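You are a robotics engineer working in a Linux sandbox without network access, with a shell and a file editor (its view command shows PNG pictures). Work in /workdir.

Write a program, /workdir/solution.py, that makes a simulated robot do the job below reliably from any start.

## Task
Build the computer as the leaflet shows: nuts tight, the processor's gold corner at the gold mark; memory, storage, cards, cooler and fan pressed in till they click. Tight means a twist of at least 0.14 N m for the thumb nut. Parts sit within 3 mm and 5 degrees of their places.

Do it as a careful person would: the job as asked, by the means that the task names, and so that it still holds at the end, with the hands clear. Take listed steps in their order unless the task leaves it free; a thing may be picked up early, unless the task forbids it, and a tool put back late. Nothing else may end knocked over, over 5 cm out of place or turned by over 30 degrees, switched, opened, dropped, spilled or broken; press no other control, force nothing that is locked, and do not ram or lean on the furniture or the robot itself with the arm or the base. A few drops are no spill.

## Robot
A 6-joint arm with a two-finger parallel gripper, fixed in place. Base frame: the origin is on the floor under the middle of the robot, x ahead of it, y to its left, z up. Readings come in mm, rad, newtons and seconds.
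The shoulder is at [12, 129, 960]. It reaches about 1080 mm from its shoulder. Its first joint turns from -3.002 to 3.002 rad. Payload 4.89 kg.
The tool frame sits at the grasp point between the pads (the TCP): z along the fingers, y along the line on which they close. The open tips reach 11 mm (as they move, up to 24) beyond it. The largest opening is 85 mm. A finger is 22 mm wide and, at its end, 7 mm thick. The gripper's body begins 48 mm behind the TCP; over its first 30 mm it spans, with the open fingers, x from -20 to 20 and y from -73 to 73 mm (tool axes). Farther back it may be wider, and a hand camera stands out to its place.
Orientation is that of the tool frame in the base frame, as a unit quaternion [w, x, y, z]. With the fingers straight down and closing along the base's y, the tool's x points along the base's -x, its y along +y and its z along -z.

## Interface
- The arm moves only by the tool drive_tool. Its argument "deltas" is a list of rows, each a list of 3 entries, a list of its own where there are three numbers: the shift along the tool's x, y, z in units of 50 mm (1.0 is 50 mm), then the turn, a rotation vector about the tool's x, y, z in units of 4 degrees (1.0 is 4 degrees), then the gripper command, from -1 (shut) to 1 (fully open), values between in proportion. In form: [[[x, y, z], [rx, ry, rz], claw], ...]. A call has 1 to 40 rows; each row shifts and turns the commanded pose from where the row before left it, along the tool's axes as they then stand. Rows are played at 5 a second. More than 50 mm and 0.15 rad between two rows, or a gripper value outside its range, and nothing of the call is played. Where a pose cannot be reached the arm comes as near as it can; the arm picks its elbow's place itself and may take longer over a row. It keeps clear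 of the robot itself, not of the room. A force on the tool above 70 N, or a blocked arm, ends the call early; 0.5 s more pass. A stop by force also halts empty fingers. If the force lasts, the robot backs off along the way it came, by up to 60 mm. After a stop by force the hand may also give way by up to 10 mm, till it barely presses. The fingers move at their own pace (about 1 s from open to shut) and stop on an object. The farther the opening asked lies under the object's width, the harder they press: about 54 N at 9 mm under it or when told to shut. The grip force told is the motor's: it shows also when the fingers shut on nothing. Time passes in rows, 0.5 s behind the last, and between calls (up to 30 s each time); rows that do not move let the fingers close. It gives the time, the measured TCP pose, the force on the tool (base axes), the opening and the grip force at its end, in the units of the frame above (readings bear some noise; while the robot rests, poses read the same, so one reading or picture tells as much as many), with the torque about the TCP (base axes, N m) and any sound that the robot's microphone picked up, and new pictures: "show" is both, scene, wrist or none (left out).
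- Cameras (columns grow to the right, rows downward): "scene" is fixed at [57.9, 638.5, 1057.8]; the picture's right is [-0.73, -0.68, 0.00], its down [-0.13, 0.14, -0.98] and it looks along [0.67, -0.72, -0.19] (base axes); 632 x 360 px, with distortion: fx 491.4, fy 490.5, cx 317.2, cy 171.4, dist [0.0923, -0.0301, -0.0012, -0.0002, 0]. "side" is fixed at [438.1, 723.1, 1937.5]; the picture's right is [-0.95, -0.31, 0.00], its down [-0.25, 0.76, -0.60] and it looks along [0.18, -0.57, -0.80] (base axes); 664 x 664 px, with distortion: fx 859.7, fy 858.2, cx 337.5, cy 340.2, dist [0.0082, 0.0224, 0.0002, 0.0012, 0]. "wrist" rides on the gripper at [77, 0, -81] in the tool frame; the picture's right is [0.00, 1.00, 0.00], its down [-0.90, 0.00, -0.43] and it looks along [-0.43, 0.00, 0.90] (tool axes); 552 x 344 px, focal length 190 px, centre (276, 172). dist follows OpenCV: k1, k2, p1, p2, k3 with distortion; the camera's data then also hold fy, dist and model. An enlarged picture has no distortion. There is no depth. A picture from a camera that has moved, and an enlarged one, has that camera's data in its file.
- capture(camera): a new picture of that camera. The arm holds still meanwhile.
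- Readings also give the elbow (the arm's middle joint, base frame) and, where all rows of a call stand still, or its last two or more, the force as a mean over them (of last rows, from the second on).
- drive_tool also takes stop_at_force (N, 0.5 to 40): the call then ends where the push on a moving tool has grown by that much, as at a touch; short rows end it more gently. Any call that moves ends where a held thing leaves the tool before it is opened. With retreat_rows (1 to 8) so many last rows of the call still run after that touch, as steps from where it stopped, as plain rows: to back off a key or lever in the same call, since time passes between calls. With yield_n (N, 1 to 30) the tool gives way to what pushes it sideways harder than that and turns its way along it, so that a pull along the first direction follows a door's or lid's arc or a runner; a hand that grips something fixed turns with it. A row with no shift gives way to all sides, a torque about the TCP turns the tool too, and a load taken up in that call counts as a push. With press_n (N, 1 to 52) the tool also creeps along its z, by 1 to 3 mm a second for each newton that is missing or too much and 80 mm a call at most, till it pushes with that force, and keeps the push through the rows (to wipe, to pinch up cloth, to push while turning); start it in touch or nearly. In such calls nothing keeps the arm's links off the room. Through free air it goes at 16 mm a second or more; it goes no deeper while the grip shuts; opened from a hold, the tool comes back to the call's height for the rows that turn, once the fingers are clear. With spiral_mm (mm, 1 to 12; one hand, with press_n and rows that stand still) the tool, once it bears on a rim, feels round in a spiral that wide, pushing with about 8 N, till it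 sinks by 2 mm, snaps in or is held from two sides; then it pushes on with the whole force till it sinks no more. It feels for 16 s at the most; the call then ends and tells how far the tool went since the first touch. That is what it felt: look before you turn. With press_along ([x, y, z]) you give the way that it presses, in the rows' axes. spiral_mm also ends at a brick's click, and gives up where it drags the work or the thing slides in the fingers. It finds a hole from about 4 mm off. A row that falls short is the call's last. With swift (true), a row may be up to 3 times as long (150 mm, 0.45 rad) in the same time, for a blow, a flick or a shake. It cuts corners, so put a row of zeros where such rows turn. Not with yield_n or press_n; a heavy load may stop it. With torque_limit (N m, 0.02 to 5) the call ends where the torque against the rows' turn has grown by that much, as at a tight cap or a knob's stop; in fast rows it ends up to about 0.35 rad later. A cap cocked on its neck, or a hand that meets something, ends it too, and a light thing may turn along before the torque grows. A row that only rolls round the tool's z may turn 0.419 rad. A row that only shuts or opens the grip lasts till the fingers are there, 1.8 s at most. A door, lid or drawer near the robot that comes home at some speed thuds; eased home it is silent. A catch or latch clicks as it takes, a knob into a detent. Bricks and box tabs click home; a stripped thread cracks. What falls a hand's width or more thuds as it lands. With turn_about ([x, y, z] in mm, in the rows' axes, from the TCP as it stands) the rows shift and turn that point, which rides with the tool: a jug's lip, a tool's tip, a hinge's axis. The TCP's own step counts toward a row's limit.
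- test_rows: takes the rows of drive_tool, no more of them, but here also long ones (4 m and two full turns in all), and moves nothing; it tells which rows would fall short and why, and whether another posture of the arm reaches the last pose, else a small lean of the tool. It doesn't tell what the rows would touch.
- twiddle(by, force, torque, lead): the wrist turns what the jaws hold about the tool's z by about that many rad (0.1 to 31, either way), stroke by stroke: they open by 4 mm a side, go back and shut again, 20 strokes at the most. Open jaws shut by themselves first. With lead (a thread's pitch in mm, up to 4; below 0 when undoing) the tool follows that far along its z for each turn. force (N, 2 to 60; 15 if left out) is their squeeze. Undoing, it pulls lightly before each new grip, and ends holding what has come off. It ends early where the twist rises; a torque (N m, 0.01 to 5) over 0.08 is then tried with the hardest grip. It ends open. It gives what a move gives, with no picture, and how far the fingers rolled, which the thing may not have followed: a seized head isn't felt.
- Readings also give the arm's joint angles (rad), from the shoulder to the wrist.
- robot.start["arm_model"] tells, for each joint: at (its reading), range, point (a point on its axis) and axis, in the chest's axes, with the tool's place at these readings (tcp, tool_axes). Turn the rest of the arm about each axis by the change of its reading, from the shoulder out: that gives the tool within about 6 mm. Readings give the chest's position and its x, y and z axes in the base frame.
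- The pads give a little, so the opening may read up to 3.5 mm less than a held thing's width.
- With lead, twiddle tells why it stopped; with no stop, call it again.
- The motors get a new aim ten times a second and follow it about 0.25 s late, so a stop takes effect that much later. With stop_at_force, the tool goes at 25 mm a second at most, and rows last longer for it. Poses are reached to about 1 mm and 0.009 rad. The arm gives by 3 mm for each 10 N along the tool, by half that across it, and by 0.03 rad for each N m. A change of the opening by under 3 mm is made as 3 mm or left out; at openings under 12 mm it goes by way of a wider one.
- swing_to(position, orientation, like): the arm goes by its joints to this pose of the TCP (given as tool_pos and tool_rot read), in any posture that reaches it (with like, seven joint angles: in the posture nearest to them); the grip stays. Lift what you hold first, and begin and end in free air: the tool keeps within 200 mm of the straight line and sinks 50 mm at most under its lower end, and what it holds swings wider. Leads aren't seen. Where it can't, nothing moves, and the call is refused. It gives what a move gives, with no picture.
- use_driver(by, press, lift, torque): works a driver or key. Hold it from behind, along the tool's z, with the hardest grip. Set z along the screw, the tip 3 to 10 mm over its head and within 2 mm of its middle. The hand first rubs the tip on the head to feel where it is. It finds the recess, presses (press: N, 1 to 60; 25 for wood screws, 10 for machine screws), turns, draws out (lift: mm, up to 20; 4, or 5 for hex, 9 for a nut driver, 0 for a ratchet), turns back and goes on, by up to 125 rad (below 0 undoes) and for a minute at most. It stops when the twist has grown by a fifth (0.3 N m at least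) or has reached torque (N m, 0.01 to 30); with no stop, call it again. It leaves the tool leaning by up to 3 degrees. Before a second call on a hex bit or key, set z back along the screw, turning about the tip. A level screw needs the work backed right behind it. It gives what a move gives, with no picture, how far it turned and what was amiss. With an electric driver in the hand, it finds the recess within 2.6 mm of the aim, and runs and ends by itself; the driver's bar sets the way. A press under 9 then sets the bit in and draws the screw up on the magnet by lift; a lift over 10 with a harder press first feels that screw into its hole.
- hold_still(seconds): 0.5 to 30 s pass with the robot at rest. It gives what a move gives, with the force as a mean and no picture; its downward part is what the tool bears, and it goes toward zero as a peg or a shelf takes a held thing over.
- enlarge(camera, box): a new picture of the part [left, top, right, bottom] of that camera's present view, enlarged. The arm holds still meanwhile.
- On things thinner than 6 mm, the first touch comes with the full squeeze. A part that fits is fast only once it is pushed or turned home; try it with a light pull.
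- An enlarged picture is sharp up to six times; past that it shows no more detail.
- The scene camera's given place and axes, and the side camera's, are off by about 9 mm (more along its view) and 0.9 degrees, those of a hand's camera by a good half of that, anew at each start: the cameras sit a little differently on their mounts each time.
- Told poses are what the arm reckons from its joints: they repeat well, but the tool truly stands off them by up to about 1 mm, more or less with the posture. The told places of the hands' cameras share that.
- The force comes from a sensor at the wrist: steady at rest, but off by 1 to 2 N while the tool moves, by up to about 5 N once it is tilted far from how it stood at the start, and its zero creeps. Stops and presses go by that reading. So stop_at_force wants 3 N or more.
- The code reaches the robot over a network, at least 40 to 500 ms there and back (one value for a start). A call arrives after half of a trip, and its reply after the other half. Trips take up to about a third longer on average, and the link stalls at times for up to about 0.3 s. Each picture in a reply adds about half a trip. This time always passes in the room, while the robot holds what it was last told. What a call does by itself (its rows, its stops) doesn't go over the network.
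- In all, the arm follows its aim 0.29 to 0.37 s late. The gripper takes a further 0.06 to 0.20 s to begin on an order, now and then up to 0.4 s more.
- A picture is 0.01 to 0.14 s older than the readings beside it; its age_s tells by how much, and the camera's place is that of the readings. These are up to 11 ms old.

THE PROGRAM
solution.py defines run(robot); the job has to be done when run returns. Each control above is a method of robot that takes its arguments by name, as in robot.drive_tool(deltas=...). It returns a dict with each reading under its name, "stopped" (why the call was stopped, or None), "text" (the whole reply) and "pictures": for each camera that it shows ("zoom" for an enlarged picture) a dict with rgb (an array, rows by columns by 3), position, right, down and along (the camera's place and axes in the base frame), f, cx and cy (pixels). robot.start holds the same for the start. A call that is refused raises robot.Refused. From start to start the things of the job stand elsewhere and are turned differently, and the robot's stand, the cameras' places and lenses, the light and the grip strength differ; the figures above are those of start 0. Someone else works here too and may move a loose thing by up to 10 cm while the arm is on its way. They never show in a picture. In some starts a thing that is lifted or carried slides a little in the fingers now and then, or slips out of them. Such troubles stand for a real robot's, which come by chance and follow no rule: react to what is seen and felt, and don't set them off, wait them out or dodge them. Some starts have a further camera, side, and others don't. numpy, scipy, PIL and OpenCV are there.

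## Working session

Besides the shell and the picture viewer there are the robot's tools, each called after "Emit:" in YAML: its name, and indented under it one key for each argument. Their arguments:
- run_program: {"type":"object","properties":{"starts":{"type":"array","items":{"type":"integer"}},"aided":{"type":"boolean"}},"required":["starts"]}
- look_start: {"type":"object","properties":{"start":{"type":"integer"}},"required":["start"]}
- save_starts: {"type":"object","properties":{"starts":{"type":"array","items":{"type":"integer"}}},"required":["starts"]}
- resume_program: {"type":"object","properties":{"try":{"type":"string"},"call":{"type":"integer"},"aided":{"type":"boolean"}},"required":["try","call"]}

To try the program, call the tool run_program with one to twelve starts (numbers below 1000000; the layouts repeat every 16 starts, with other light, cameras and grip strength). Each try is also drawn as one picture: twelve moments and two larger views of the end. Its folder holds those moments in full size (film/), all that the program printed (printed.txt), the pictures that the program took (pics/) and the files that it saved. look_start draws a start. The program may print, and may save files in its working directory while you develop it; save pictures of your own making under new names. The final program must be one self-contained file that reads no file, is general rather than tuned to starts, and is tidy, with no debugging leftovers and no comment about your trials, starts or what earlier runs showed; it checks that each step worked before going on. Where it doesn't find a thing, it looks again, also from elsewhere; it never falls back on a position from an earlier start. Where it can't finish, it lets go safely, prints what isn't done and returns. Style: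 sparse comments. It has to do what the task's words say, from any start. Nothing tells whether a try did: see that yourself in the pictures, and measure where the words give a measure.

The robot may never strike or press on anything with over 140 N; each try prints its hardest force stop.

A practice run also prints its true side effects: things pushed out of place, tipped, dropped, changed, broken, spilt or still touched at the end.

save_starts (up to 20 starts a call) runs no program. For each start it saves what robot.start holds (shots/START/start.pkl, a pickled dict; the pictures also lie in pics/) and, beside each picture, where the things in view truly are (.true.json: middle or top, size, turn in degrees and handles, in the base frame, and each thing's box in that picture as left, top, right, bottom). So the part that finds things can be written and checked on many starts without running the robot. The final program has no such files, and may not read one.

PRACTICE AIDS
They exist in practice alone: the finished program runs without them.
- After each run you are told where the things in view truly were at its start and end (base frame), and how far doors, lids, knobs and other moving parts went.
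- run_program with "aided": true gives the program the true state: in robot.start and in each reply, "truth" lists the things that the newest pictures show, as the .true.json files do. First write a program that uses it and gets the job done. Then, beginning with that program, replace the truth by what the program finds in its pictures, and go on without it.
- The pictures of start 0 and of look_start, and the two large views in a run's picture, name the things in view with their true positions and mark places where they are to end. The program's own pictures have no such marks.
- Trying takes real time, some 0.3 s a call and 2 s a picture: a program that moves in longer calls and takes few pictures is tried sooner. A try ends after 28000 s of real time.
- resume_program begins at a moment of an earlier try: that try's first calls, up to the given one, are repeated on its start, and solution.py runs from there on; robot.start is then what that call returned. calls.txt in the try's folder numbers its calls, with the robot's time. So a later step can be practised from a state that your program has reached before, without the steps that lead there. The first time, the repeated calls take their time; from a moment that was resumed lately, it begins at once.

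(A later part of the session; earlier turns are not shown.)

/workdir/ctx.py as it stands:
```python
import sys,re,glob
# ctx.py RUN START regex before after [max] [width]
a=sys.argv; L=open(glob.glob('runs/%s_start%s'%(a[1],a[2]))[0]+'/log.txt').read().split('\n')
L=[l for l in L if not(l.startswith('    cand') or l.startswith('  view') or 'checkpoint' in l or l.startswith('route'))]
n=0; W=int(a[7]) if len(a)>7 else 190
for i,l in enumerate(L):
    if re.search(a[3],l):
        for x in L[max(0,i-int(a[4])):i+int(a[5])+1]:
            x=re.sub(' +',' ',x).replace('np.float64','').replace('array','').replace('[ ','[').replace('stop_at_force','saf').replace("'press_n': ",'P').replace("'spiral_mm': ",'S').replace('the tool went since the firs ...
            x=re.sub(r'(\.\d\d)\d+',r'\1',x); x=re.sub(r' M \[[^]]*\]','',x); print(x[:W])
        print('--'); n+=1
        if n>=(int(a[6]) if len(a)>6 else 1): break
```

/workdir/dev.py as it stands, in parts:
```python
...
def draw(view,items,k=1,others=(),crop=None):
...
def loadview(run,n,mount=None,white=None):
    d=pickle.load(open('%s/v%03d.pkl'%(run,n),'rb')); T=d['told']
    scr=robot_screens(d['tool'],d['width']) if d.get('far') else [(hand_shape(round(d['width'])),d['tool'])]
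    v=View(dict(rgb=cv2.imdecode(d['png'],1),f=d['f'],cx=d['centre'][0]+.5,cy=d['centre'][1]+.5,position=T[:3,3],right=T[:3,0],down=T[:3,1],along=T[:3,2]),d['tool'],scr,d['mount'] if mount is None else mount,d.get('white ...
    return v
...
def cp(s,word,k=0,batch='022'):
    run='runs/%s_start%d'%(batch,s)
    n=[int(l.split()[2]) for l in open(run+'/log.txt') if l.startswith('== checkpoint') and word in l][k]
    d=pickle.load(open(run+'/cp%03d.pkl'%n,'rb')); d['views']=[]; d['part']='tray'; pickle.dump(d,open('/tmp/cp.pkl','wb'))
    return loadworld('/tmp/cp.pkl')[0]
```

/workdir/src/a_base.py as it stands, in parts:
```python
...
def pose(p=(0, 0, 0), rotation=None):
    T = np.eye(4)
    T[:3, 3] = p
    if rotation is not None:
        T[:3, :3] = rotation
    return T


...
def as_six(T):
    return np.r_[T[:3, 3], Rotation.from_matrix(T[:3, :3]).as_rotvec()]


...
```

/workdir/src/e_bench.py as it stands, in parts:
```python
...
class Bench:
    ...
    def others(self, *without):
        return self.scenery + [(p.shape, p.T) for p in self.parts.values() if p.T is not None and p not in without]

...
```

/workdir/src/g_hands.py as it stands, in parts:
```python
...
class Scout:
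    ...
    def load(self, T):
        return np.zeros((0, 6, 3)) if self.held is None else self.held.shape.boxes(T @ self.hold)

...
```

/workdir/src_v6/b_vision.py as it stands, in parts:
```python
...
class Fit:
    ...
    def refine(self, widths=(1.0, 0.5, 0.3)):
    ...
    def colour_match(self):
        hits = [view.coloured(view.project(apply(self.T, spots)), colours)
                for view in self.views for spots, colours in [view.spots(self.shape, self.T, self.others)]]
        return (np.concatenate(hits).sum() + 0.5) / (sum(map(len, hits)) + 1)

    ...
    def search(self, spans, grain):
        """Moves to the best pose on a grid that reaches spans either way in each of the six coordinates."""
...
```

```bash
cd /workdir && python3 ctx.py 026 212 "START mainboard" 0 75 1 170 | grep -v "^confirm\|^blades\|^found"; python3 - <<'E'
import pickle,glob,numpy as np
from dev import *
for f in sorted(glob.glob('runs/026_start212/cp*.pkl'))[:8]:
    d=pickle.load(open(f,'rb')); print(f[-9:],d['done'][-1:],as_six(d['parts']['tray'][0])*[1,1,1,1,1,57.3],as_six(d['parts']['mainboard'][0])[:3] if d['parts']['mainboard'][0] is not None else None)
E
```

```text
START mainboard
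PLAN mainboard (([-97, 4, 20], [0.0, 0.1, -1.0], 'x'), 0, 0.0) 0.6 True
 #124 309.7 n18 at [910.3 357.6 869.5] e [-0.6 1. 0.7] [-2 1 -3] F [1. 0.5 0.9] w 32.8 g 0 
 #126 314.7 n15 at [920. 354.9 804.2] e [-0.1 -0.5 0.2] [-2 1 -4] F [0.9 0.4 0.6] w 32.8 g 0 {'saf': 5} 
 #128 318.0 n7 at [923.5 355.5 775. ] e [-0.5 0.4 0.5] [-2 1 -5] F [0. -0.3 0.2] w 32.8 g 0 {'saf': 5} 
 #129 320.1 n2 at [923.6 355.6 774.9] e [-0.4 0.5 0.4] [-1 -1 3] F [0.5 0.7 1.2] w 24.0 g 54 
 #130 322.1 n5 at [923.4 355.2 794.7] e [-0.6 0.1 0.2] [7 1 3] F [0.2 0.5 -3.6] w 24.0 g 54 
 #131 325.5 n20 at [893.3 198.8 839.8] e [19.4 107.4 12.4] [3 -2 -21] F [0.8 0.9 0.3] w 0.0 g 44 stopped in row 12: the held thing left the tool; the commanded pose is no
MISHAP mainboard Lost('it slipped from the fingers')
 #132 327.1 n3 at [889. 198.3 889.9] e [-0. -0.5 0.4] [-2 2 0] F [0. 0.4 -0.1] w 0.0 g 44 
 #133 333.4 n20 at [901.3 108.6 944.1] e [0.1 -0.2 -0.4] [2 -1 -4] F [0.3 0.9 -0.6] w 85.1 g 0 
 #135 338.6 n18 at [868.3 128.7 944.2] e [-0.1 0.2 -0.3] [4 -4 3] F [0.5 0.6 -0.3] w 85.1 g 0 
 #137 343.8 n18 at [893.3 157.6 943.6] e [-0.2 0.2 -0.9] [0 -3 1] F [-0.6 0.9 -0. ] w 85.1 g 0 
 #139 382.0 n33 at [913.2 163.3 914.3] e [0.3 0.3 -0.9] [1 2 0] F [-0.4 0.4 0.1] w 85.1 g 0 
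 #141 387.2 n18 at [878.8 180.5 915.2] e [-0.2 -0.2 -0. ] [0 -4 1] F [0.1 0.6 0.3] w 85.1 g 0 
 #143 392.4 n18 at [901.4 211. 914.6] e [-0.9 -0.1 -0.6] [0 3 3] F [-0.3 0.4 0.3] w 85.1 g 0 
follow tray [0.12 -0.1 -0. 0. 0. -0. ] sup 0.94 0.94 1306
follow rack [-5.74 0.35 -0. 0. -0. -0.01] sup 0.67 0.73 273
PLAN mainboard (([-97, 4, 20], [0.0, 0.0, -1.0], 'x'), 0, 0.0) 0.6 True
 #145 422.3 n18 at [909.5 272. 844.4] e [-0.3 0.1 -0.5] [3 2 -2] F [0.8 0. -0.9] w 32.8 g 0 
 #147 426.0 n9 at [909.3 263.1 805.8] e [0.4 0.2 -0.2] [3 3 -2] F [1.5 -0.3 -1.1] w 32.8 g 0 {'saf': 5} 
 #149 429.3 n7 at [909.5 256.8 776.3] e [0.7 0.7 -0.5] [4 3 -2] F [1. 0.3 -0.6] w 32.8 g 0 {'saf': 5} 
 #150 431.1 n2 at [908.3 256.5 776.2] e [-0.5 0.4 -0.6] [-2 -1 0] F [0.9 0.7 -0.1] w 24.0 g 54 
 #151 433.2 n5 at [909.9 256.7 795.7] e [1.1 0.6 -1.1] [0 -1 -2] F [0.8 0.8 -4.8] w 24.0 g 54 
 #152 437.1 n14 at [875.1 91.6 825.8] e [-0.7 0.2 -0.9] [-4 1 -5] F [0.1 1. -3.4] w 24.0 g 54 
base tray [0. -0.2 -0.1 -0.1 0.2 -0.6] sup 0.75 8
register [0.1 -0.2 0.1 -0.6 -0.6 0.2] sup 0.89 424
held mainboard [-0.7 -0.4 -0.9 -4.6 3.7 0.3] [-0.7 -0.4 -0.9 -4.7 3.9 0.5] sup 0.85 0.86 gain 0.00 [1590, 1518] 
TRUE mainboard vs nominal [-0.5 0.7 -0.6] vs hold [-0. 0.7 -0.1] tilt 0
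 #155 441.6 n4 at [876.2 91.7 815.8] e [0.5 0.3 0.2] [5 1 6] F [-0.6 0.9 -2.7] w 24.0 g 54 {'saf': 5} 
 #156 443.0 n2 at [876.2 91.7 815.8] e [0.5 0.3 0.2] [5 1 6] F [-0.4 1. -2.8] w 24.0 g 54 
 #157 444.8 n7 at [876.4 91.4 810.1] e [0.7 0. 17. ] [-3 -3 2] F [0.4 0.5 -4.2] w 24.0 g 53 {'saf': 5} stopped in row 4: touch
TOUCH mainboard height 13.3
 #158 463.2 n8 at [872.3 91.5 797.7] e [-3.6 0. -12.4] [-7 -1 2] F [-0.4 0.4 3. ] w 24.0 g 54 {P8.17, S3} went: [-4.3, -0.2, -0.3]
RESULT mainboard caught 0 height 1.1
 #159 465.7 n2 at [872.1 91.6 797.7] e [-0.2 0.1 0. ] [0 -2 -2] F [0.1 0.8 -0.7] w 29.1 g 0 
 #160 467.2 n2 at [872.1 89.5 834.8] e [-0.1 -2.2 -2.9] [-2 -2 -20] F [-0.3 0.8 -1.4] w 29.1 g 0 
 #161 468.6 n2 at [872. 91.8 837.9] e [-0.2 0.1 0.2] [-6 6 -2] F [0.4 0.9 -0.5] w 29.1 g 0 
base tray [0.7 0.1 -0.3 -0.4 0.3 7.9] sup 0.71 300
register [2.5 0.8 -0.3 0.1 -1.3 -1.4] sup 0.79 554
INSPECT mainboard [-0.9 0.4 1.3 5.5 -3.9 1.2] sup 0.71 q 0.70 [2256, 1936]
register [1.7 0.3 4.4 -3. 1.8 1. ] sup 0.81 1951
START nut 1
STROKE 5.6 ([0, 0, 13], [0.0, 0.0, -1.0], 'y')
PLAN nut 1 (([0, 0, 13], [0.0, 0.0, -1.0], 'y'), 0, 0.0) 0.0 True
 #165 475.0 n12 at [678.9 -20.7 862.3] e [0.2 -0.1 0.1] [4 -2 -1] F [-0.2 0.7 0.9] w 29.1 g 0 
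 #167 479.5 n14 at [678.2 -20.4 797.4] e [0.4 0.4 -0.5] [4 -2 1] F [0.5 0.4 0.1] w 29.1 g 0 {'saf': 5} 
 #169 482.6 n7 at [677.8 -20.2 767.2] e [0.3 0.5 -0.8] [4 -2 1] F [-0.6 0.6 0.4] w 29.1 g 0 {'saf': 5} 
 #170 484.7 n2 at [677.9 -20.1 767.3] e [0.4 0.6 -0.7] [-1 6 -1] F [0.1 0.4 -0.1] w 20.3 g 54 
 #171 486.5 n4 at [678. -19.9 787. ] e [0.5 0.8 -1. ] [-1 6 -1] F [0.1 0.7 -0.7] w 20.3 g 54 
 #172 493.9 n31 at [778.1 93.4 817.8] e [-0. 0.1 -1.8] [0 6 -2] F [0.1 1.2 -0.3] w 20.3 g 54 
 #173 495.3 n2 at [777.9 93.8 819.7] e [-0.2 0.5 0.1] [-2 -6 6] F [-0.7 0.3 0.1] w 20.3 g 54 
base tray [1.5 -0.2 -0.2 0. -0.2 1.3] sup 0.96 25
register [1.6 1.2 -0.1 0.1 -1.1 -2. ] sup 0.83 136
held nut 1 [0.5 0.4 -0.7 -0.7 -4.5 -0. ] [-1.7 0.7 1.8 -0.4 -22.9 -0.1] sup 0.75 0.68 gain 0.06 [94, 44] 
TRUE nut 1 vs nominal [-0.2 -0.2 -0.3] vs hold [-0.3 -0.2 0.3] tilt 0
 #176 498.5 n4 at [778.5 91.9 808.3] e [0.6 0.1 -0.1] [-2 -6 4] F [0.1 0.6 0.1] w 20.3 g 54 {'saf': 5} 
 #177 499.9 n2 at [778.6 91.9 808.3] e [0.7 0.1 -0.1] [-2 -6 4] F [-0.1 0.6 0.1] w 20.3 g 54 
 #178 501.6 n7 at [778.2 91.9 804.3] e [0.3 0.1 16.8] [-2 -4 2] F [0.3 1. 0.7] w 20.3 g 54 {'saf': 5} stopped in row 4: touch
TOUCH nut 1 height 12.8
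 #179 508.7 n8 at [782.5 91.8 799.5] e [4.4 -0. -4.8] [-2 2 -7] F [-0.5 0.8 7.6] w 20.3 g 54 {P11.09, S3} went: [4.0, 0.1, -5.0] | stopped in row 8: it sank and bears aga
--
cp026.pkl [] [872.2   -5.9  749.48  -0.    -0.   -90.07] [918.11 258.29 739.48]
cp033.pkl [] [872.2   -5.9  749.48  -0.    -0.   -90.07] [918.11 258.29 739.48]
cp051.pkl ['spacer 1'] [872.2   -5.9  749.48  -0.    -0.   -90.07] [917.08 258.02 741.25]
cp058.pkl ['spacer 1'] [872.2   -5.9  749.48  -0.    -0.   -90.07] [917.08 258.02 741.25]
cp078.pkl ['spacer 2'] [872.2   -5.9  749.48  -0.    -0.   -90.07] [917.08 258.02 741.25]
cp085.pkl ['spacer 2'] [872.2   -5.9  749.48  -0.    -0.   -90.07] [917.08 258.02 741.25]
cp097.pkl ['spacer 3'] [872.2   -5.9  749.48  -0.    -0.   -90.07] [917.08 258.02 741.25]
cp104.pkl ['spacer 3'] [872.2   -5.9  749.48  -0.    -0.   -90.07] [917.08 258.02 741.25]
```

```bash
cd /workdir && python3 ctx.py 026 215 "START fan" 0 32 1 190; python3 ctx.py 026 215 "START power" 0 24 1 190
```

```text
START fan
PLAN fan (([2, 0, 22], [-0.8, 0.0, -0.6], 'y'), 0, 0.0) 6.8 True
 #421 954.2 n19 at [538.8 467.9 830.8] e [0.4 0.4 -0.6] [-3 4 2] F [0.6 0.2 0.1] w 85.1 g 0 
confirm fan [1.5 -7.09 -0.16 0. -0. 0.02] sup 0.58 q 0.54 337
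blades [0.31 0.28 0.56 0.33]
 #423 958.4 n15 at [550.2 421.6 778.7] e [0.6 0. -1.3] [-3 6 -5] F [0.9 0.8 0.2] w 85.1 g 0 {'saf': 5} 
confirm fan [-0.89 -4.92 -1.07 0. 0. -0. ] sup 0.57 q 0.46 323
 #425 959.9 n2 at [542.9 444.9 810.9] e [0.5 -0.2 -0.7] [-3 3 -4] F [1.3 0.1 0. ] w 85.1 g 0 
 #426 965.3 n23 at [542. 365.4 968.8] e [-0.1 -0.5 -0.8] [-1 -3 -4] F [0.1 -0.2 0.2] w 85.1 g 0 
follow mainboard [0. 0. 0. 0. 0. 0.] sup 0.00 0.00 0
follow rack [0. 0. 0. 0. 0. 0.] sup 0.00 0.00 0
confirm fan [-1.2 6.15 0.96 0. 0. -0.02] sup 0.81 q 0.73 376
blades [0.28 0.12 0.75 0.45]
PLAN fan (([2, 0, 22], [-0.8, 0.0, -0.6], 'y'), 0, 0.0) 6.8 True
 #428 971.8 n23 at [538.6 466.4 831.8] e [0. -0.2 -0.4] [-3 -1 3] F [0.6 1.2 0.7] w 85.1 g 0 
confirm fan [1.25 -2.63 1.46 0. -0. 0.02] sup 0.58 q 0.51 337
blades [0.31 0.35 0.51 0.35]
 #430 976.0 n15 at [549.6 424.5 781.7] e [-0.3 -0.7 -0.8] [-4 1 -1] F [0.2 0.7 0.1] w 85.1 g 0 {'saf': 5} 
confirm fan [0.49 0.03 0.23 0. -0. -0. ] sup 0.55 q 0.43 328
 #432 977.5 n2 at [542.5 448.2 813.3] e [-0.3 -0.6 -0.7] [-4 1 -1] F [1.2 0.6 -0.1] w 85.1 g 0 
 #433 982.9 n23 at [542.8 369.6 968.6] e [0.5 0.2 -1. ] [-1 -4 0] F [-0.8 -0.3 -0. ] w 85.1 g 0 
follow mainboard [0. 0. 0. 0. 0. 0.] sup 0.00 0.00 0
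follow rack [0. 0. 0. 0. 0. 0.] sup 0.00 0.00 0
confirm fan [-1.26 2.5 0.13 0. 0. -0.02] sup 0.75 q 0.68 339
blades [0.29 0.14 0.75 0.44]
PLAN fan (([2, 0, 22], [-0.7, 0.0, -0.7], 'y'), 0, 0.0) 6.6 True
 #435 989.5 n24 at [536.3 475. 825. ] e [0. -0.1 -0.9] [1 4 0] F [0.3 0.8 0.2] w 85.1 g 0 
confirm fan [1.55 -2.74 0.02 0. -0. 0.02] sup 0.53 q 0.45 337
 #437 991.1 n2 at [528.5 501.9 854.3] e [-0.2 -0.4 0.4] [1 3 1] F [0.1 0.7 -0.5] w 85.1 g 0 
 #438 996.5 n23 at [541.4 370.9 968.8] e [0.3 -0.9 -0.8] [1 -2 -2] F [0.2 -0.2 0.5] w 85.1 g 0 
follow mainboard [0. 0. 0. 0. 0. 0.] sup 0.00 0.00 0
follow rack [0. 0. 0. 0. 0. 0.] sup 0.00 0.00 0
confirm fan [-0.27 0.01 -0.12 0. 0. -0. ] sup 0.76 q 0.68 334
--
START power supply
PLAN power supply (([0, 0, 66], [0.0, 0.0, -1.0], 'x'), 0, 0.0) 0.4 True
 #746 1758.4 n25 at [556.8 -440.1 913.4] e [0.6 0. -0.2] [3 -3 0] F [-0. 0.5 -0. ] w 52.1 g 0 
confirm power supply [2.03 2.19 -0.53 -0. 0. -0. ] sup 0.62 q 0.46 188
 #748 1759.9 n2 at [557. -439.7 953.2] e [0.6 0.5 -0.3] [2 -2 0] F [-0.5 0.7 0.5] w 52.1 g 0 
 #749 1764.8 n18 at [537.8 -423. 969.4] e [0.3 0.5 -0.2] [-1 -4 -2] F [0.4 -0.2 -0.1] w 84.8 g 0 
follow mainboard [0. 0. 0. 0. 0. 0.] sup 0.00 0.00 0
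follow rack [0.21 0.66 -0. -0. 0. -0. ] sup 0.84 0.60 749
confirm power supply [0.07 0.34 0.45 0. 0. -0.01] sup 0.61 q 0.57 340
PLAN power supply (([0, 0, 66], [0.0, 0.0, -1.0], 'x'), 0, 0.0) 0.4 True
 #751 1770.4 n18 at [556.7 -439.3 914.4] e [0.4 0.5 0.3] [0 6 5] F [-0.1 -0.2 0.6] w 52.1 g 0 
confirm power supply [-1.05 -1.04 -0.51 -0. 0. 0.01] sup 0.58 q 0.48 207
 #753 1771.9 n2 at [556.5 -439.3 954.1] e [0.1 0.4 -0.1] [0 5 4] F [-0.3 0.6 -0.7] w 52.1 g 0 
 #754 1776.9 n18 at [537.7 -423.4 969.3] e [0.1 -0.2 -0.3] [2 -1 3] F [-0.1 -0. -0.1] w 84.8 g 0 
follow mainboard [0. 0. 0. 0. 0. 0.] sup 0.00 0.00 0
follow rack [-0.14 0.66 -0. -0. 0. -0. ] sup 0.84 0.85 744
confirm power supply [-0.09 0.45 0.27 0. 0. -0. ] sup 0.60 q 0.56 340
PLAN power supply (([0, 0, 66], [0.0, 0.0, -1.0], 'x'), 0, 0.0) 0.4 True
 #756 1782.5 n18 at [556.9 -439.4 914.5] e [0.7 -0.1 0.2] [-4 1 -2] F [-0.6 0.4 -0.1] w 52.1 g 0 
confirm power supply [0.57 -0.07 -0.49 -0. 0. 0.01] sup 0.59 q 0.49 207
 #758 1784.2 n2 at [556. -438.6 954.7] e [-0.4 0.7 0.3] [-3 0 -2] F [0. -0.1 0.1] w 52.1 g 0 
 #759 1789.2 n18 at [537.4 -423. 969.6] e [-0.1 -0.2 0. ] [2 -5 1] F [0.3 0. 0.1] w 84.8 g 0 
follow mainboard [0. 0. 0. 0. 0. 0.] sup 0.00 0.00 0
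follow rack [-0.15 0.65 -0. -0. 0. -0. ] sup 0.85 0.86 745
confirm power supply [-0.14 -0.06 0.24 -0. -0. 0. ] sup 0.61 q 0.59 340
--
```

```bash
cd /workdir && sed -n 60,120p dev.py; python3 - <<'E'
from dev import *
import glob
fs=sorted(glob.glob('runs/026_start215/cp*.pkl')); print([f[-8:] for f in fs][-14:])
E
```

```text
                H+=J.T@(J*wt[:,None]); g+=J.T@(miss*wt)
            sl=slice(n+6*j,n+6*j+6); H[sl,sl]+=np.diag(f.slack**-2); g[sl]-=as_six(inv(f.start)@f.T)/f.slack**2
        H[:n,:n]+=np.eye(n)/prior**2; g[:n]-=np.array([P[k]-P0[k] for k in keys])/prior**2
        d=np.linalg.solve(H,g)
        for i,k in enumerate(keys): P[k]+=d[i]
        for j,f in enumerate(fits): f.T=f.T@nudge(d[n+6*j:n+6*j+6])
    sg=np.sqrt(np.diag(np.linalg.inv(H)))
    print(' '.join('%s=%.2f%s'%(k,P[k],'?' if sg[i]>.3 else '') for i,k in enumerate(keys)))
    for f in fits: f.shape=build(P)
    return P
def B(P,n): return [P[n+k] for k in('x0','x1','y0','y1')]
def mk(**kw):
    P={}
    for n,v in kw.items():
        if np.isscalar(v): P[n]=float(v)
        else:
            for k,x in zip(('x0','x1','y0','y1','z1','z0'),v): P[n+k]=float(x)
    return P
def last(): return sorted(glob.glob('/workdir/runs/*'))[-1]
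def loadview(run,n,mount=None,white=None):
    d=pickle.load(open('%s/v%03d.pkl'%(run,n),'rb')); T=d['told']
    scr=robot_screens(d['tool'],d['width']) if d.get('far') else [(hand_shape(round(d['width'])),d['tool'])]
    v=View(dict(rgb=cv2.imdecode(d['png'],1),f=d['f'],cx=d['centre'][0]+.5,cy=d['centre'][1]+.5,position=T[:3,3],right=T[:3,0],down=T[:3,1],along=T[:3,2]),d['tool'],scr,d['mount'] if mount is None else mount,d.get('white',np.ones(3)) if white is None else white); v.n=n
    return v
class Blank: pass
def loadworld(f):
    d=pickle.load(open(f,'rb')); run=os.path.dirname(f)
    b=Builder.__new__(Builder); b.bench=Bench(); b.arm=Arm.__new__(Arm); b.seats=make_seats(); b.held=b.grasp=b.hold=None
    for k,v in d['arm'].items(): setattr(b.arm,k,v)
    for n,v in d['parts'].items(): p=b.bench.parts[n]; p.T,p.fixed,p.last,p.racked=v
    if d['leaflet'] is not None: b.bench.scenery=[(leaflet_shape(),d['leaflet'])]
    b.scene_known,b.due,b.done=d['scene_known'],d['due'],[s for s in b.seats if s.name in d['done']]
    if d['held']: b.held,b.hold=b.bench.parts[d['held']],d['hold']; b.grasp=min(GRIPS[b.held.kind],key=lambda g:np.abs(g.T-d['grasp']['T']).sum())
    return b,[loadview(run,n,m) for n,m in d.get('views',[])],b.bench.parts.get(d.get('part'))
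def truth(s):
    return json.load(open('/workdir/shots/%d/pics/000_side.true.json'%(s%16)))['things']
import re
def cp(s,word,k=0,batch='022'):
    run='runs/%s_start%d'%(batch,s)
    n=[int(l.split()[2]) for l in open(run+'/log.txt') if l.startswith('== checkpoint') and word in l][k]
    d=pickle.load(open(run+'/cp%03d.pkl'%n,'rb')); d['views']=[]; d['part']='tray'; pickle.dump(d,open('/tmp/cp.pkl','wb'))
    return loadworld('/tmp/cp.pkl')[0]
['p593.pkl', 'p636.pkl', 'p679.pkl', 'p688.pkl', 'p703.pkl', 'p711.pkl', 'p726.pkl', 'p734.pkl', 'p745.pkl', 'p785.pkl', 'p828.pkl', 'p871.pkl', 'p914.pkl', 'p957.pkl']
```

```bash
cd /workdir && python3 - <<'E'
from dev import *
import dev
run='runs/026_start215'
b=cp(215,'done cooler',0,'026'); P=b.bench.parts; ims=[]
for name,ns in (('fan',(422,424,427)),('power supply',(747,750))):
    p=P[name]
    T=None
    for n in ns[::-1]:
        v=loadview(run,n)
        if T is None:
            level=inv(pose(rotation=p.T[:3,:3])); f=Fit(p.shape,p.T,[v],(4,4,1,1e-6,1e-6,.05),b.bench.others(p),level).search((4,4,0,0,0,.05),.8).refine(); T=f.T
        f=Fit(p.shape,T,[v],(.01,.01,.01,1e-6,1e-6,1e-6),b.bench.others(p)).refine(); print(name,n,round(f.support,2),round(f.colour_match(),2),f.seen)
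        ims.append(draw(v,[(p.shape,T)],1,b.bench.others(p),crop=25))
H=300
ims=[cv2.resize(i,(int(i.shape[1]*H/i.shape[0]),H)) for i in ims]
r1=np.hstack(ims[:3]); r2=np.hstack(ims[3:]); W=max(r1.shape[1],r2.shape[1])
Image.fromarray(np.vstack([np.pad(r,((0,0),(0,W-r.shape[1]),(0,0))) for r in (r1,r2)])).save('/tmp/a.png')
E
```

```text
fan 427 0.82 0.81 376
fan 424 0.55 0.53 329
fan 422 0.38 0.78 337
power supply 750 0.61 0.88 340
power supply 747 0.52 0.68 207
```

View /tmp/a.png

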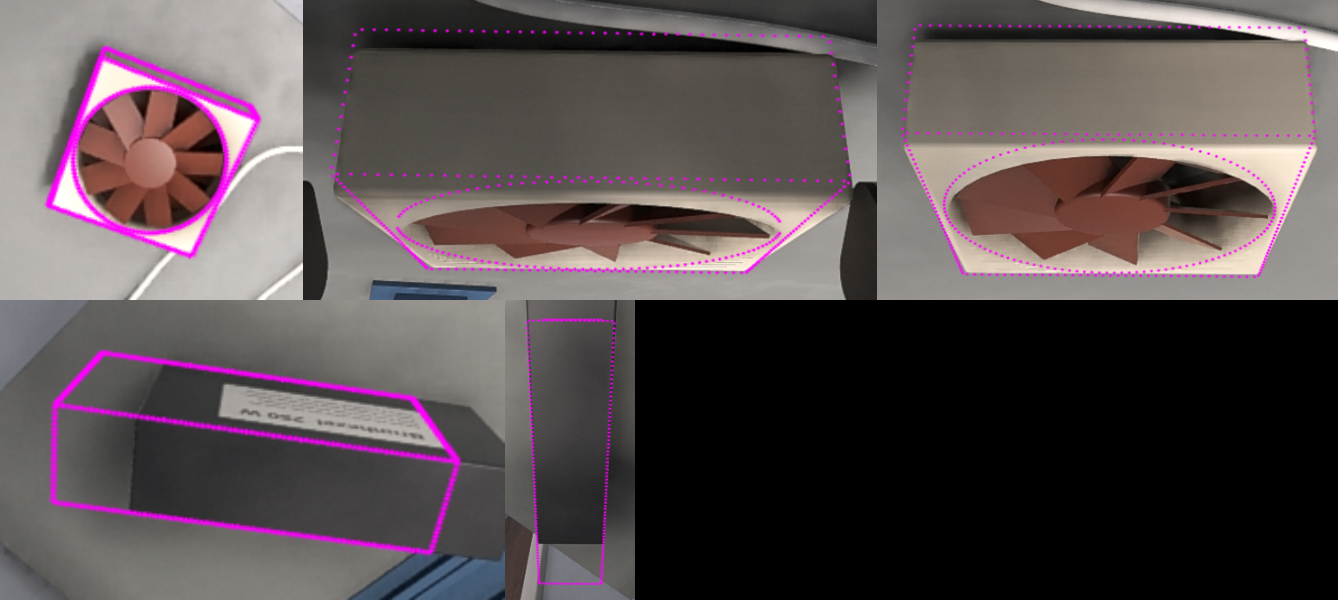

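```bash
cd /workdir && python3 - <<'E'
from dev import *
for w,k in (('surveyed',0),('done cooler',0),('mishap fan',0),('mishap fan',4)):
    b=cp(215,w,k,'026'); P=b.bench.parts; print(w,P['fan'].T[:3,3],P['power supply'].T[:3,3],b.bench.desk)
E
grep -n "power supply" runs/026_start215/log.txt | head -12; python3 ctx.py 026 221 "START memory stick 2" 0 62 1 180 | grep -v "^confirm\|^blades\|^found\|^register"
```

```text
surveyed [560.56 388.14 752.08] [ 556.2  -440.12  739.58] 739.5785301538461
done cooler [560.56 388.14 752.08] [ 556.2  -440.12  739.58] 739.5785301538461
mishap fan [560.55 387.   754.49] [ 556.2  -440.12  739.58] 739.5785301538461
mishap fan [560.61 387.19 754.19] [ 556.2  -440.12  739.58] 739.5785153744938
92:    cand power supply [750. 495. 740.] 0.75 0.44 0.96 365 0.43
93:    cand power supply [805. 505. 740.] 0.61 0.27 0.75 180 0.23
94:    cand power supply [ 556. -440.  740.] 0.82 0.59 0.9 940 0.56
95:    cand power supply [ 601. -402.  740.] 0.76 0.56 0.73 1048 0.48
96:    cand power supply [753. 494. 740.] 0.54 0.31 0.61 364 0.24
97:    cand power supply [ 692. -322.  740.] 0.56 0.34 0.49 946 0.24
98:    cand power supply [800. 483. 740.] 0.62 0.35 0.64 208 0.28
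99:    cand power supply [ 616. -398.  740.] 0.62 0.24 0.77 851 0.21
100:found power supply (array([ 556.2 , -440.12,  739.58,   -0.  ,    0.  ,    2.27]), np.float64(0.56))
1647:START power supply
1648:PLAN power supply (([0, 0, 66], [0.0, 0.0, -1.0], 'x'), 0, 0.0) 0.4 True
1652:confirm power supply [ 2.03  2.19 -0.53 -0.    0.   -0.  ] sup 0.62 q 0.46 188
START memory stick 2
PLAN memory stick 2 (([-30, 0, 30], [0.1, 0.0, -1.0], 'y'), 0, 0.0) 6.9 True
 #417 1007.2 n19 at [878.6 -418.7 880.4] e [0.6 0. -0.1] [2 2 -2] F [0.3 -0.3 0.1] w 14.8 g 0 
 #419 1011.2 n14 at [876.7 -427.9 817.9] e [-0.7 -0.1 1. ] [4 3 3] F [0.1 -0.7 -0.2] w 14.8 g 0 {'saf': 5} 
 #421 1013.8 n7 at [877.4 -431.4 788.3] e [-0.1 0.2 0.6] [4 3 2] F [0.3 -0.4 0.7] w 14.8 g 0 {'saf': 5} 
 #422 1015.6 n2 at [878.5 -431.1 788.6] e [1. 0.5 0.9] [4 -3 -3] F [3. -0.3 0.5] w 6.0 g 58 
DRAW couple 0.04 [-0.12 2.68 -0.16] [0.04 -0.12 -0.18] rise -10.0 w 6.0/6.2
 #423 1017.4 n5 at [877. -431. 798.2] e [-0.5 0.6 0.5] [2 2 2] F [0.4 -0.2 -0.8] w 6.0 g 58 {'saf': 12} 
DRAWN w 6.0
 #424 1019.2 n5 at [876.9 -431.3 818.1] e [-0.6 0.3 0.4] [2 2 2] F [0.3 -0.2 -1. ] w 6.0 g 58 
 #425 1025.0 n24 at [860.8 -178.9 834.2] e [-1.1 0.2 0.5] [-2 2 1] F [0.6 -0.5 -0.6] w 6.0 g 59 
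base mainboard [-0.3 0.3 -0.1 -1.8 -0.6 -0.7] sup 0.91 1130
held memory stick 2 [-0.6 0.8 0.8 -0.5 -6.4 -1.5] [-0.6 0.8 0.7 -0.7 -6.5 -1.4] sup 0.78 0.79 gain 0.00 [172, 365] 
TRUE memory stick 2 vs nominal [-1.2 0. 0.9] vs hold [-0.8 0. 0. ] tilt 0
 #428 1028.1 n4 at [862.1 -179. 822.4] e [-0.2 -0.2 -0.3] [-1 0 1] F [0. -0.7 0.1] w 6.0 g 58 {'saf': 5} 
 #429 1029.3 n2 at [862.1 -179. 822.5] e [-0.2 -0.2 -0.2] [-1 0 1] F [-0. -0.6 0. ] w 6.0 g 58 
 #430 1030.7 n5 at [862.1 -179.1 818.4] e [-0.2 -0.3 11.2] [-3 -4 1] F [-0.4 -0.3 1.5] w 6.0 g 58 {'saf': 5} stopped in row 4: touch
TOUCH memory stick 2 height 7.4
 #431 1032.5 n5 at [861.1 -179.4 813.3] e [-1.5 -0.5 -5. ] [-3 -16 1] F [-9.6 0.1 15.5] w 6.0 g 58 {P20.04} 
 #432 1033.7 n2 at [860.8 -179.5 812.6] e [1. -0.2 -0.7] [0 -2 0] F [-9.2 0.5 18.3] w 6.0 g 58 {P20.04} 
 #433 1035.3 n4 at [860.9 -179.4 812.5] e [1.1 -0.1 -0.1] [-4 4 0] F [-7.7 1. 34. ] w 6.0 g 58 {P35.04} 
 #434 1037.1 n5 at [860.9 -179.5 812.3] e [0.8 -0.3 -0.2] [2 -6 0] F [-12.5 2.6 51.9] w 6.0 g 58 {P52.0} 
 #435 1038.2 n2 at [860.8 -179.3 812.1] e [1.8 -0.3 -0.2] [-2 -4 2] F [-2.8 0.8 50.8] w 6.0 g 58 {P52.0} 
 #436 1041.0 n10 at [861. -179.2 813.6] e [1.7 -0.1 1.5] [0 8 -2] F [8.9 -2.7 -0.2] w 6.0 g 58 {P1.04} 
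RESULT memory stick 2 caught 0 height 3.0
 #437 1042.4 n3 at [858.2 -178.3 823.2] e [-2.8 0.9 -0.9] [6 18 -2] F [0.4 -0.6 -0.9] w 6.0 g 59 
 #438 1043.6 n2 at [860.6 -179. 824. ] e [-0.4 0.2 -0.1] [2 4 -2] F [0. -0.3 -0.6] w 6.0 g 58 
 #439 1044.8 n2 at [861.6 -179.4 833.5] e [-0.3 -0.3 -0.2] [2 -8 -1] F [0.3 -0.6 -1.2] w 6.0 g 58 
base mainboard [-0.6 0.1 -0.2 -2.1 -1. -1.3] sup 0.89 1109
held memory stick 2 [-0.4 1.2 0.8 -1. -4.4 -4.2] [-0.3 1. 0. -2. -37.3 0.1] sup 0.62 0.74 gain 0.21 [187, 332] 
TRUE memory stick 2 vs nominal [-1.4 -0.5 -0.4] vs hold [-0.9 -0.5 -1.3] tilt 2
 #442 1047.8 n4 at [862. -178.1 822.7] e [-0.2 0.3 0.1] [-3 0 0] F [0.5 -0.3 0.3] w 6.0 g 58 {'saf': 5} 
 #443 1049.0 n2 at [862.1 -178.1 822.8] e [-0.1 0.3 0.2] [-1 0 0] F [0.6 -0.4 0.1] w 6.0 g 58 
 #444 1050.4 n5 at [862.1 -179. 817.4] e [-0.1 -0.6 10.3] [-7 -2 -1] F [0.2 -0.2 0. ] w 6.0 g 58 {'saf': 5} stopped in row 4: touch
TOUCH memory stick 2 height 6.4
 #445 1067.8 n8 at [858.6 -178.2 814.4] e [-3.5 0.2 -3. ] [-23 -50 30] F [-0.9 -1.3 6.8] w 6.4 g 58 {P11.14, S3} went: [-2.9, 0.8, -2.1]
 #446 1069.4 n4 at [858.4 -178.4 814.1] e [-0.5 -0.1 -0.3] [2 -6 2] F [4.6 2.7 18. ] w 6.4 g 58 {P20.14} 
 #447 1071.0 n4 at [858.8 -178.6 813.7] e [-0.7 -0.6 -0.4] [-2 8 0] F [0.6 3.3 33.7] w 6.4 g 59 {P35.14} 
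 #448 1072.8 n5 at [859.3 -178.5 812.5] e [0. -0.3 -1.2] [-3 -12 -4] F [-4.7 3.4 50.9] w 6.4 g 58 {P52.0} 
 #449 1074.0 n2 at [859.2 -178.3 812.4] e [0.7 -0.4 -0.1] [-2 -6 0] F [-3.7 2. 52.3] w 6.4 g 58 {P52.0} 
 #450 1076.8 n10 at [858.9 -178. 813. ] e [1.8 -0.2 0.6] [-2 2 4] F [13.9 -4.5 -0.5] w 6.4 g 58 {P1.14} 
RESULT memory stick 2 caught 0 height 4.1
 #451 1078.2 n3 at [858.2 -177.5 815. ] e [-0.7 0.5 -7.4] [3 8 6] F [11.2 -4.1 -12.1] w 6.0 g 58 
 #452 1079.4 n2 at [856.2 -176.2 828.2] e [-2.7 1.8 5.8] [-1 18 24] F [0.2 -0.8 -0.7] w 6.0 g 58 
 #453 1080.6 n2 at [858.6 -178.5 822.4] e [-0.3 -0.5 0. ] [0 -2 -4] F [0.4 -1. -0.2] w 6.0 g 59 
 #454 1081.8 n2 at [861.2 -179.3 833.8] e [-0.7 -0.2 0.1] [0 2 1] F [0.3 -0.4 -0.5] w 6.0 g 58 
base mainboard [-1.1 -1.2 -0.2 -1.9 -1.1 -1.5] sup 0.92 1056
held memory stick 2 [-0.1 1.4 1.1 -1.5 -11.3 -8.1] [-0.1 1. -1.7 -1.4 -64.2 -1. ] sup 0.54 0.74 gain 0.37 [193, 287] SLID
TRUE memory stick 2 vs nominal [-2.3 -0.6 -2.4] vs hold [-1.2 -0.6 1.2] tilt 4
 #457 1084.3 n2 at [861.9 -178.1 830.9] e [-0.3 -0.2 -0.1] [1 0 2] F [-0.1 -0.4 0. ] w 6.0 g 58 
base mainboard [-1. -1.2 -0.2 -1.5 -0.6 -1.3] sup 0.92 1061
held memory stick 2 [-0.3 1.1 -0.7 -2.4 -72.7 -0.4] [-0.3 1.1 -0.5 -2. -74.4 -0.5] sup 0.78 0.70 gain 0.00 [180, 281] SLID
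TRUE memory stick 2 vs nominal [-2.1 0.2 -2.3] vs hold [-0.7 0.2 0.5] tilt 0
 #460 1087.2 n3 at [862. -178.2 821.2] e [-0.1 -0.1 0.1] [-3 -3 2] F [0.3 -0.3 0. ] w 6.0 g 58 {'saf': 5} 
 #461 1088.3 n2 at [862. -178.1 821.3] e [-0.1 -0. 0.2] [-3 -3 2] F [0.3 -0.2 0.3] w 6.0 g 58 
 #462 1089.6 n5 at [863. -178.8 817.7] e [-0.6 -0.7 12.1] [-3 -3 2] F [0.4 -0.4 0. ] w 6.0 g 58 {'saf': 5} stopped in row 3: touch
TOUCH memory stick 2 height 8.2
--
```

```bash
cd /workdir && python3 ctx.py 026 221 "START memory stick 2" 0 190 1 130 | tail -n +62 | grep -v "^confirm\|^blades\|^found\|^register\|P35\|P1\.\| n2 at\|n3 at" | head -75
```

```text
 #462 1089.6 n5 at [863. -178.8 817.7] e [-0.6 -0.7 12.1] [-3 -3 2] F [0.4 -0.4 0. ] w 6.0 g 58 {'saf': 5} stopped in row 3: touch
TOUCH memory stick 2 height 8.2
 #463 1100.4 n8 at [859.5 -179.1 814. ] e [-2.9 -1. -3.6] [1 -60 4] F [-1.8 -1.7 8. ] w 6.0 g 58 {P11.3, S3} went: [-2.3, -0.2, -2
 #464 1102.0 n4 at [859.2 -178.9 812.4] e [-0.3 0.3 -1.6] [-2 -8 0] F [-8. -0.4 14.5] w 6.0 g 58 {P20.3} 
 #466 1105.4 n4 at [859.2 -178.9 811.9] e [1. -0.3 -0.4] [-2 -10 0] F [-9.7 2.9 51.5] w 6.0 g 58 {P52.0} 
RESULT memory stick 2 caught 0 height 6.3
 #471 1118.0 n25 at [842.8 141.3 804.6] e [-1.3 -0.2 -0.1] [-1 -3 5] F [0.2 0.3 0.1] w 6.0 g 58 
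held memory stick 2 [-0.7 0. -0.8 2.3 -75.4 -3.3] [-0.9 0. -0.9 1.8 -89.9 -1.5] sup 0.94 0.94 gain 0.00 [155] 
TRUE memory stick 2 vs nominal [-2.5 -0. -2.7] vs hold [-1.1 -0. -0. ] tilt 0
 #474 1121.8 n9 at [843.7 141.1 783.7] e [-0.4 -0.4 13. ] [0 -4 2] F [0.2 -0.7 0.8] w 6.0 g 58 {'saf': 4} stopped in row 7: touch
FIRM_UP [0.85 0.18 0.38 0. -0.07 -0. ]
 #478 1127.8 n4 at [843.4 141.7 803. ] e [-0.5 -0.2 -0.3] [2 2 3] F [0.1 -0.6 -0.6] w 6.0 g 58 
 #479 1133.6 n24 at [862.7 -179.6 832.2] e [-0.1 -0.5 -0.5] [2 -1 -3] F [0.4 -0.1 0.2] w 6.0 g 58 
base mainboard [-0.8 -1.1 -0.3 -1.6 -1.1 -1.6] sup 0.91 1068
held memory stick 2 [0.2 1. -0.8 0.3 -9.3 0.5] [0.2 1. -1.1 -1.4 -0.1 -0.5] sup 0.73 0.68 gain 0.00 [183, 357] 
TRUE memory stick 2 vs nominal [-0.5 -0.3 -1.1] vs hold [-0.8 -0.3 -0.9] tilt 0
 #482 1136.5 n4 at [861.6 -177.5 821.9] e [-0.2 0.7 0.4] [5 -2 6] F [0.3 -0.6 0.2] w 6.0 g 58 {'saf': 5} 
 #484 1139.3 n5 at [861.9 -179. 815.7] e [1.6 -0.8 9.7] [-3 -4 6] F [-0.3 -0.4 1.4] w 6.0 g 59 {'saf': 5} stopped in row 5: touch
TOUCH memory stick 2 height 5.8
 #485 1150.9 n8 at [858.8 -179.2 812.4] e [-2.4 -1.2 -3.4] [4 -72 -2] F [-0.5 -1.5 7.6] w 6.0 g 58 {P11.09, S3} went: [-2.7, -0.2,
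 #486 1152.5 n4 at [858.6 -179.4 811.2] e [-0.5 -0.2 -1.2] [2 -6 0] F [-8. 1.7 18.7] w 6.0 g 58 {P20.09} 
 #488 1155.7 n4 at [858.8 -179.2 810.1] e [0.8 -0.4 -1.1] [-2 -10 0] F [-9.2 1.6 49. ] w 6.0 g 58 {P52.0} 
RESULT memory stick 2 caught 0 height 3.3
base mainboard [-0.9 -1.3 -0.3 -1.8 -1. -1.6] sup 0.90 1097
held memory stick 2 [0.9 0.9 0. -0.1 -4.6 -1.8] [0.2 0.7 -3.6 -0.7 26.5 -1. ] sup 0.57 0.70 gain 0.16 [176, 364] 
TRUE memory stick 2 vs nominal [-0.2 -0.1 -1.3] vs hold [-0.5 -0.1 -1.1] tilt 2
 #496 1166.6 n4 at [861.7 -178.1 821.6] e [0.1 0. 0.1] [1 -1 0] F [0.7 0. 0.2] w 6.0 g 58 {'saf': 5} 
 #498 1169.3 n5 at [862.4 -178.8 815.3] e [0.8 -0.7 9.3] [-1 -7 0] F [1.9 -1.5 0.9] w 6.0 g 58 {'saf': 5} stopped in row 4: touch
TOUCH memory stick 2 height 5.5
 #499 1180.8 n8 at [860.3 -180.2 813.1] e [-1.4 -2.1 -2.2] [25 -57 2] F [-1. -2.1 7.8] w 6.0 g 58 {P11.06, S3} went: [-2.0, -1.4, 
 #500 1182.4 n4 at [859.3 -180. 809.8] e [-1.2 0.3 -3.3] [0 -20 0] F [-5.8 1.2 15.7] w 6.0 g 59 {P20.06} 
 #503 1186.8 n4 at [859.7 -179.9 809.1] e [0.8 -0.3 -0.7] [-2 -10 0] F [-7.2 2.5 51.1] w 6.0 g 58 {P52.0} 
RESULT memory stick 2 caught 0 height 2.3
base mainboard [-0.9 -1.2 -0.4 -1.7 -1. -1.4] sup 0.92 1095
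held memory stick 2 [0.3 0.8 -2.2 1.9 0.2 -0.4] [-0. 0.8 -4.1 0.4 22.2 -0.9] sup 0.63 0.72 gain 0.29 [177, 363] SLID
TRUE memory stick 2 vs nominal [-0.8 -0.2 -2.4] vs hold [-1.1 -0.2 1.1] tilt 1
base mainboard [-0.9 -0.9 -0.2 -1.9 -0.8 -1.4] sup 0.92 1046
held memory stick 2 [-0.1 0.8 -3.2 -3. 17.2 -1.7] [-0.2 0.8 -3.1 -2.7 17. -1.4] sup 0.77 0.72 gain 0.00 [174, 281] SLID
TRUE memory stick 2 vs nominal [-0.1 -0.2 -2.2] vs hold [-0.2 -0.2 0.5] tilt 0
 #516 1202.4 n5 at [861.8 -178.5 815.3] e [-2.9 -0.3 12.4] [-3 -7 0] F [-0.2 -0.5 -0.3] w 6.0 g 58 {'saf': 5} stopped in row 3: to
TOUCH memory stick 2 height 8.6
 #517 1212.1 n8 at [860.3 -178.6 812.4] e [-2.1 -0.4 -3. ] [-4 -32 -8] F [-1.5 -1. 7.7] w 6.0 g 57 {P11.04, S3} went: [-1.1, 0.3, 
 #518 1213.8 n4 at [859.8 -178.6 809.3] e [-0.8 0. -3.1] [2 -8 0] F [-9.6 1.7 16.3] w 6.0 g 58 {P20.04} 
 #521 1218.3 n5 at [859.9 -178.6 808.5] e [0.7 -0.3 -0.6] [0 -12 0] F [-12.2 2.2 51.1] w 6.0 g 58 {P52.0} 
RESULT memory stick 2 caught 0 height 3.6
base mainboard [-0.8 -1.1 -0.2 -1.9 -1.1 -1.6] sup 0.91 1074
held memory stick 2 [0.2 1. -3.6 0.5 4.8 -0.1] [0.3 1. -3.5 0.6 5.3 -0.6] sup 0.69 0.69 gain 0.00 [182, 356] SLID
TRUE memory stick 2 vs nominal [0.2 -0.6 -3.1] vs hold [-0.2 -0.6 0.3] tilt 1
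 #529 1229.2 n4 at [862.2 -178.6 818.6] e [0.2 -0.4 0.5] [1 -6 4] F [0.2 -1.1 0. ] w 6.0 g 58 {'saf': 5} 
 #531 1231.8 n5 at [861.8 -178.8 814.3] e [2.8 -0.6 11.7] [-3 -12 2] F [1.1 -0.7 -0.1] w 6.0 g 58 {'saf': 5} stopped in row 4: tou
TOUCH memory stick 2 height 8.0
 #532 1243.0 n8 at [859.7 -179. 810.5] e [-1.6 -0.7 -3.8] [7 -65 -2] F [-1.4 -1.8 7.9] w 6.0 g 58 {P10.96, S3} went: [-2.3, -0.3, 
 #533 1244.5 n4 at [859.4 -179.6 808.8] e [-0.6 -0.6 -1.7] [2 -8 0] F [-9.1 1.8 18.9] w 6.0 g 58 {P19.96} 
 #534 1246.2 n4 at [859.4 -179.5 808.8] e [0.9 -0.4 0. ] [-4 2 2] F [-10.4 1.4 34.9] w 6.0 g 58 {P34.96} 
 #535 1247.7 n4 at [859.7 -178.9 808.1] e [1.4 0.2 -0.7] [-2 -10 0] F [-10.4 2.2 49.8] w 6.0 g 58 {P51.96} 
RESULT memory stick 2 caught 0 height 4.5
MISHAP memory stick 2 Failed('it would not go in')
 #540 1260.4 n25 at [844.7 141.3 800.6] e [0.6 -0.3 -1.2] [-3 -3 -5] F [-0.2 -0.6 0.2] w 6.0 g 58 
held memory stick 2 [-0.8 -0.4 -3.9 0.9 8.5 -1. ] [-0.9 -0.4 -4. 0.8 7.3 -0.5] sup 0.95 0.94 gain 0.00 [149] 
TRUE memory stick 2 vs nominal [-0.6 0.4 -3.4] vs hold [-0.9 0.4 0. ] tilt 1
 #543 1264.0 n9 at [845.1 141.2 781.2] e [1. -0.4 13.4] [-6 -3 -5] F [0.2 -0.4 0.7] w 6.0 g 58 {'saf': 4} stopped in row 7: touch
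 #546 1271.0 n17 at [870.4 -173.7 970.3] e [0.4 0.3 1.1] [-6 -1 5] F [0.1 -0.2 0.3] w 84.8 g 0 
follow mainboard [-0.59 -1.42 -0. -0. -0. -0. ] sup 0.85 0.85 2002
follow rack [-0.7 0.33 -0. -0. -0. -0. ] sup 0.83 0.83 293
PLAN memory stick 2 (([0, 0, 30], [0.0, 0.0, -1.0], 'y'), 0, 0.0) 3.3 True
 #548 1277.3 n16 at [846.1 110.1 878.8] e [1. 0.5 0.4] [-4 -1 3] F [0.2 -0.4 0.8] w 14.8 g 0 
 #550 1281.3 n14 at [847.1 108.5 813.5] e [0.7 -0.1 -0.2] [-4 -1 -1] F [0.3 0.2 0.6] w 14.8 g 0 {'saf': 5} 
 #553 1287.5 n19 at [822.5 104.9 968.7] e [0.9 -0.3 -0.5] [6 -4 -1] F [0.6 -0.3 -0.1] w 85.3 g 0 
follow mainboard [0.12 0.17 -0. -0. 0. 0. ] sup 0.86 0.86 1349
follow rack [0. 0. 0. 0. -0. 0.] sup 0.00 0.00 0
 #555 1292.8 n18 at [853.9 84.7 944.2] e [-0.1 -0.1 0. ] [-1 6 -5] F [-0.2 -0.6 0.1] w 85.3 g 0 
 #557 1297.4 n18 at [821.4 105.3 944.1] e [-0.2 0.1 -0.1] [-2 2 1] F [0.4 -0.4 -0.1] w 85.3 g 0 
 #559 1302.1 n18 at [847.4 133.8 944.1] e [0.1 0.2 -0.1] [-1 1 1] F [0.2 -0.7 0.4] w 85.3 g 0 
 #561 1326.0 n33 at [874.2 86.4 893.5] e [0.2 0.3 0.2] [1 4 -5] F [0.1 0.1 0.5] w 85.3 g 0 
 #563 1330.7 n18 at [841.6 106.2 893. ] e [-0. -0.3 -0.3] [0 -4 3] F [0.7 -0.2 0. ] w 85.3 g 0 
```

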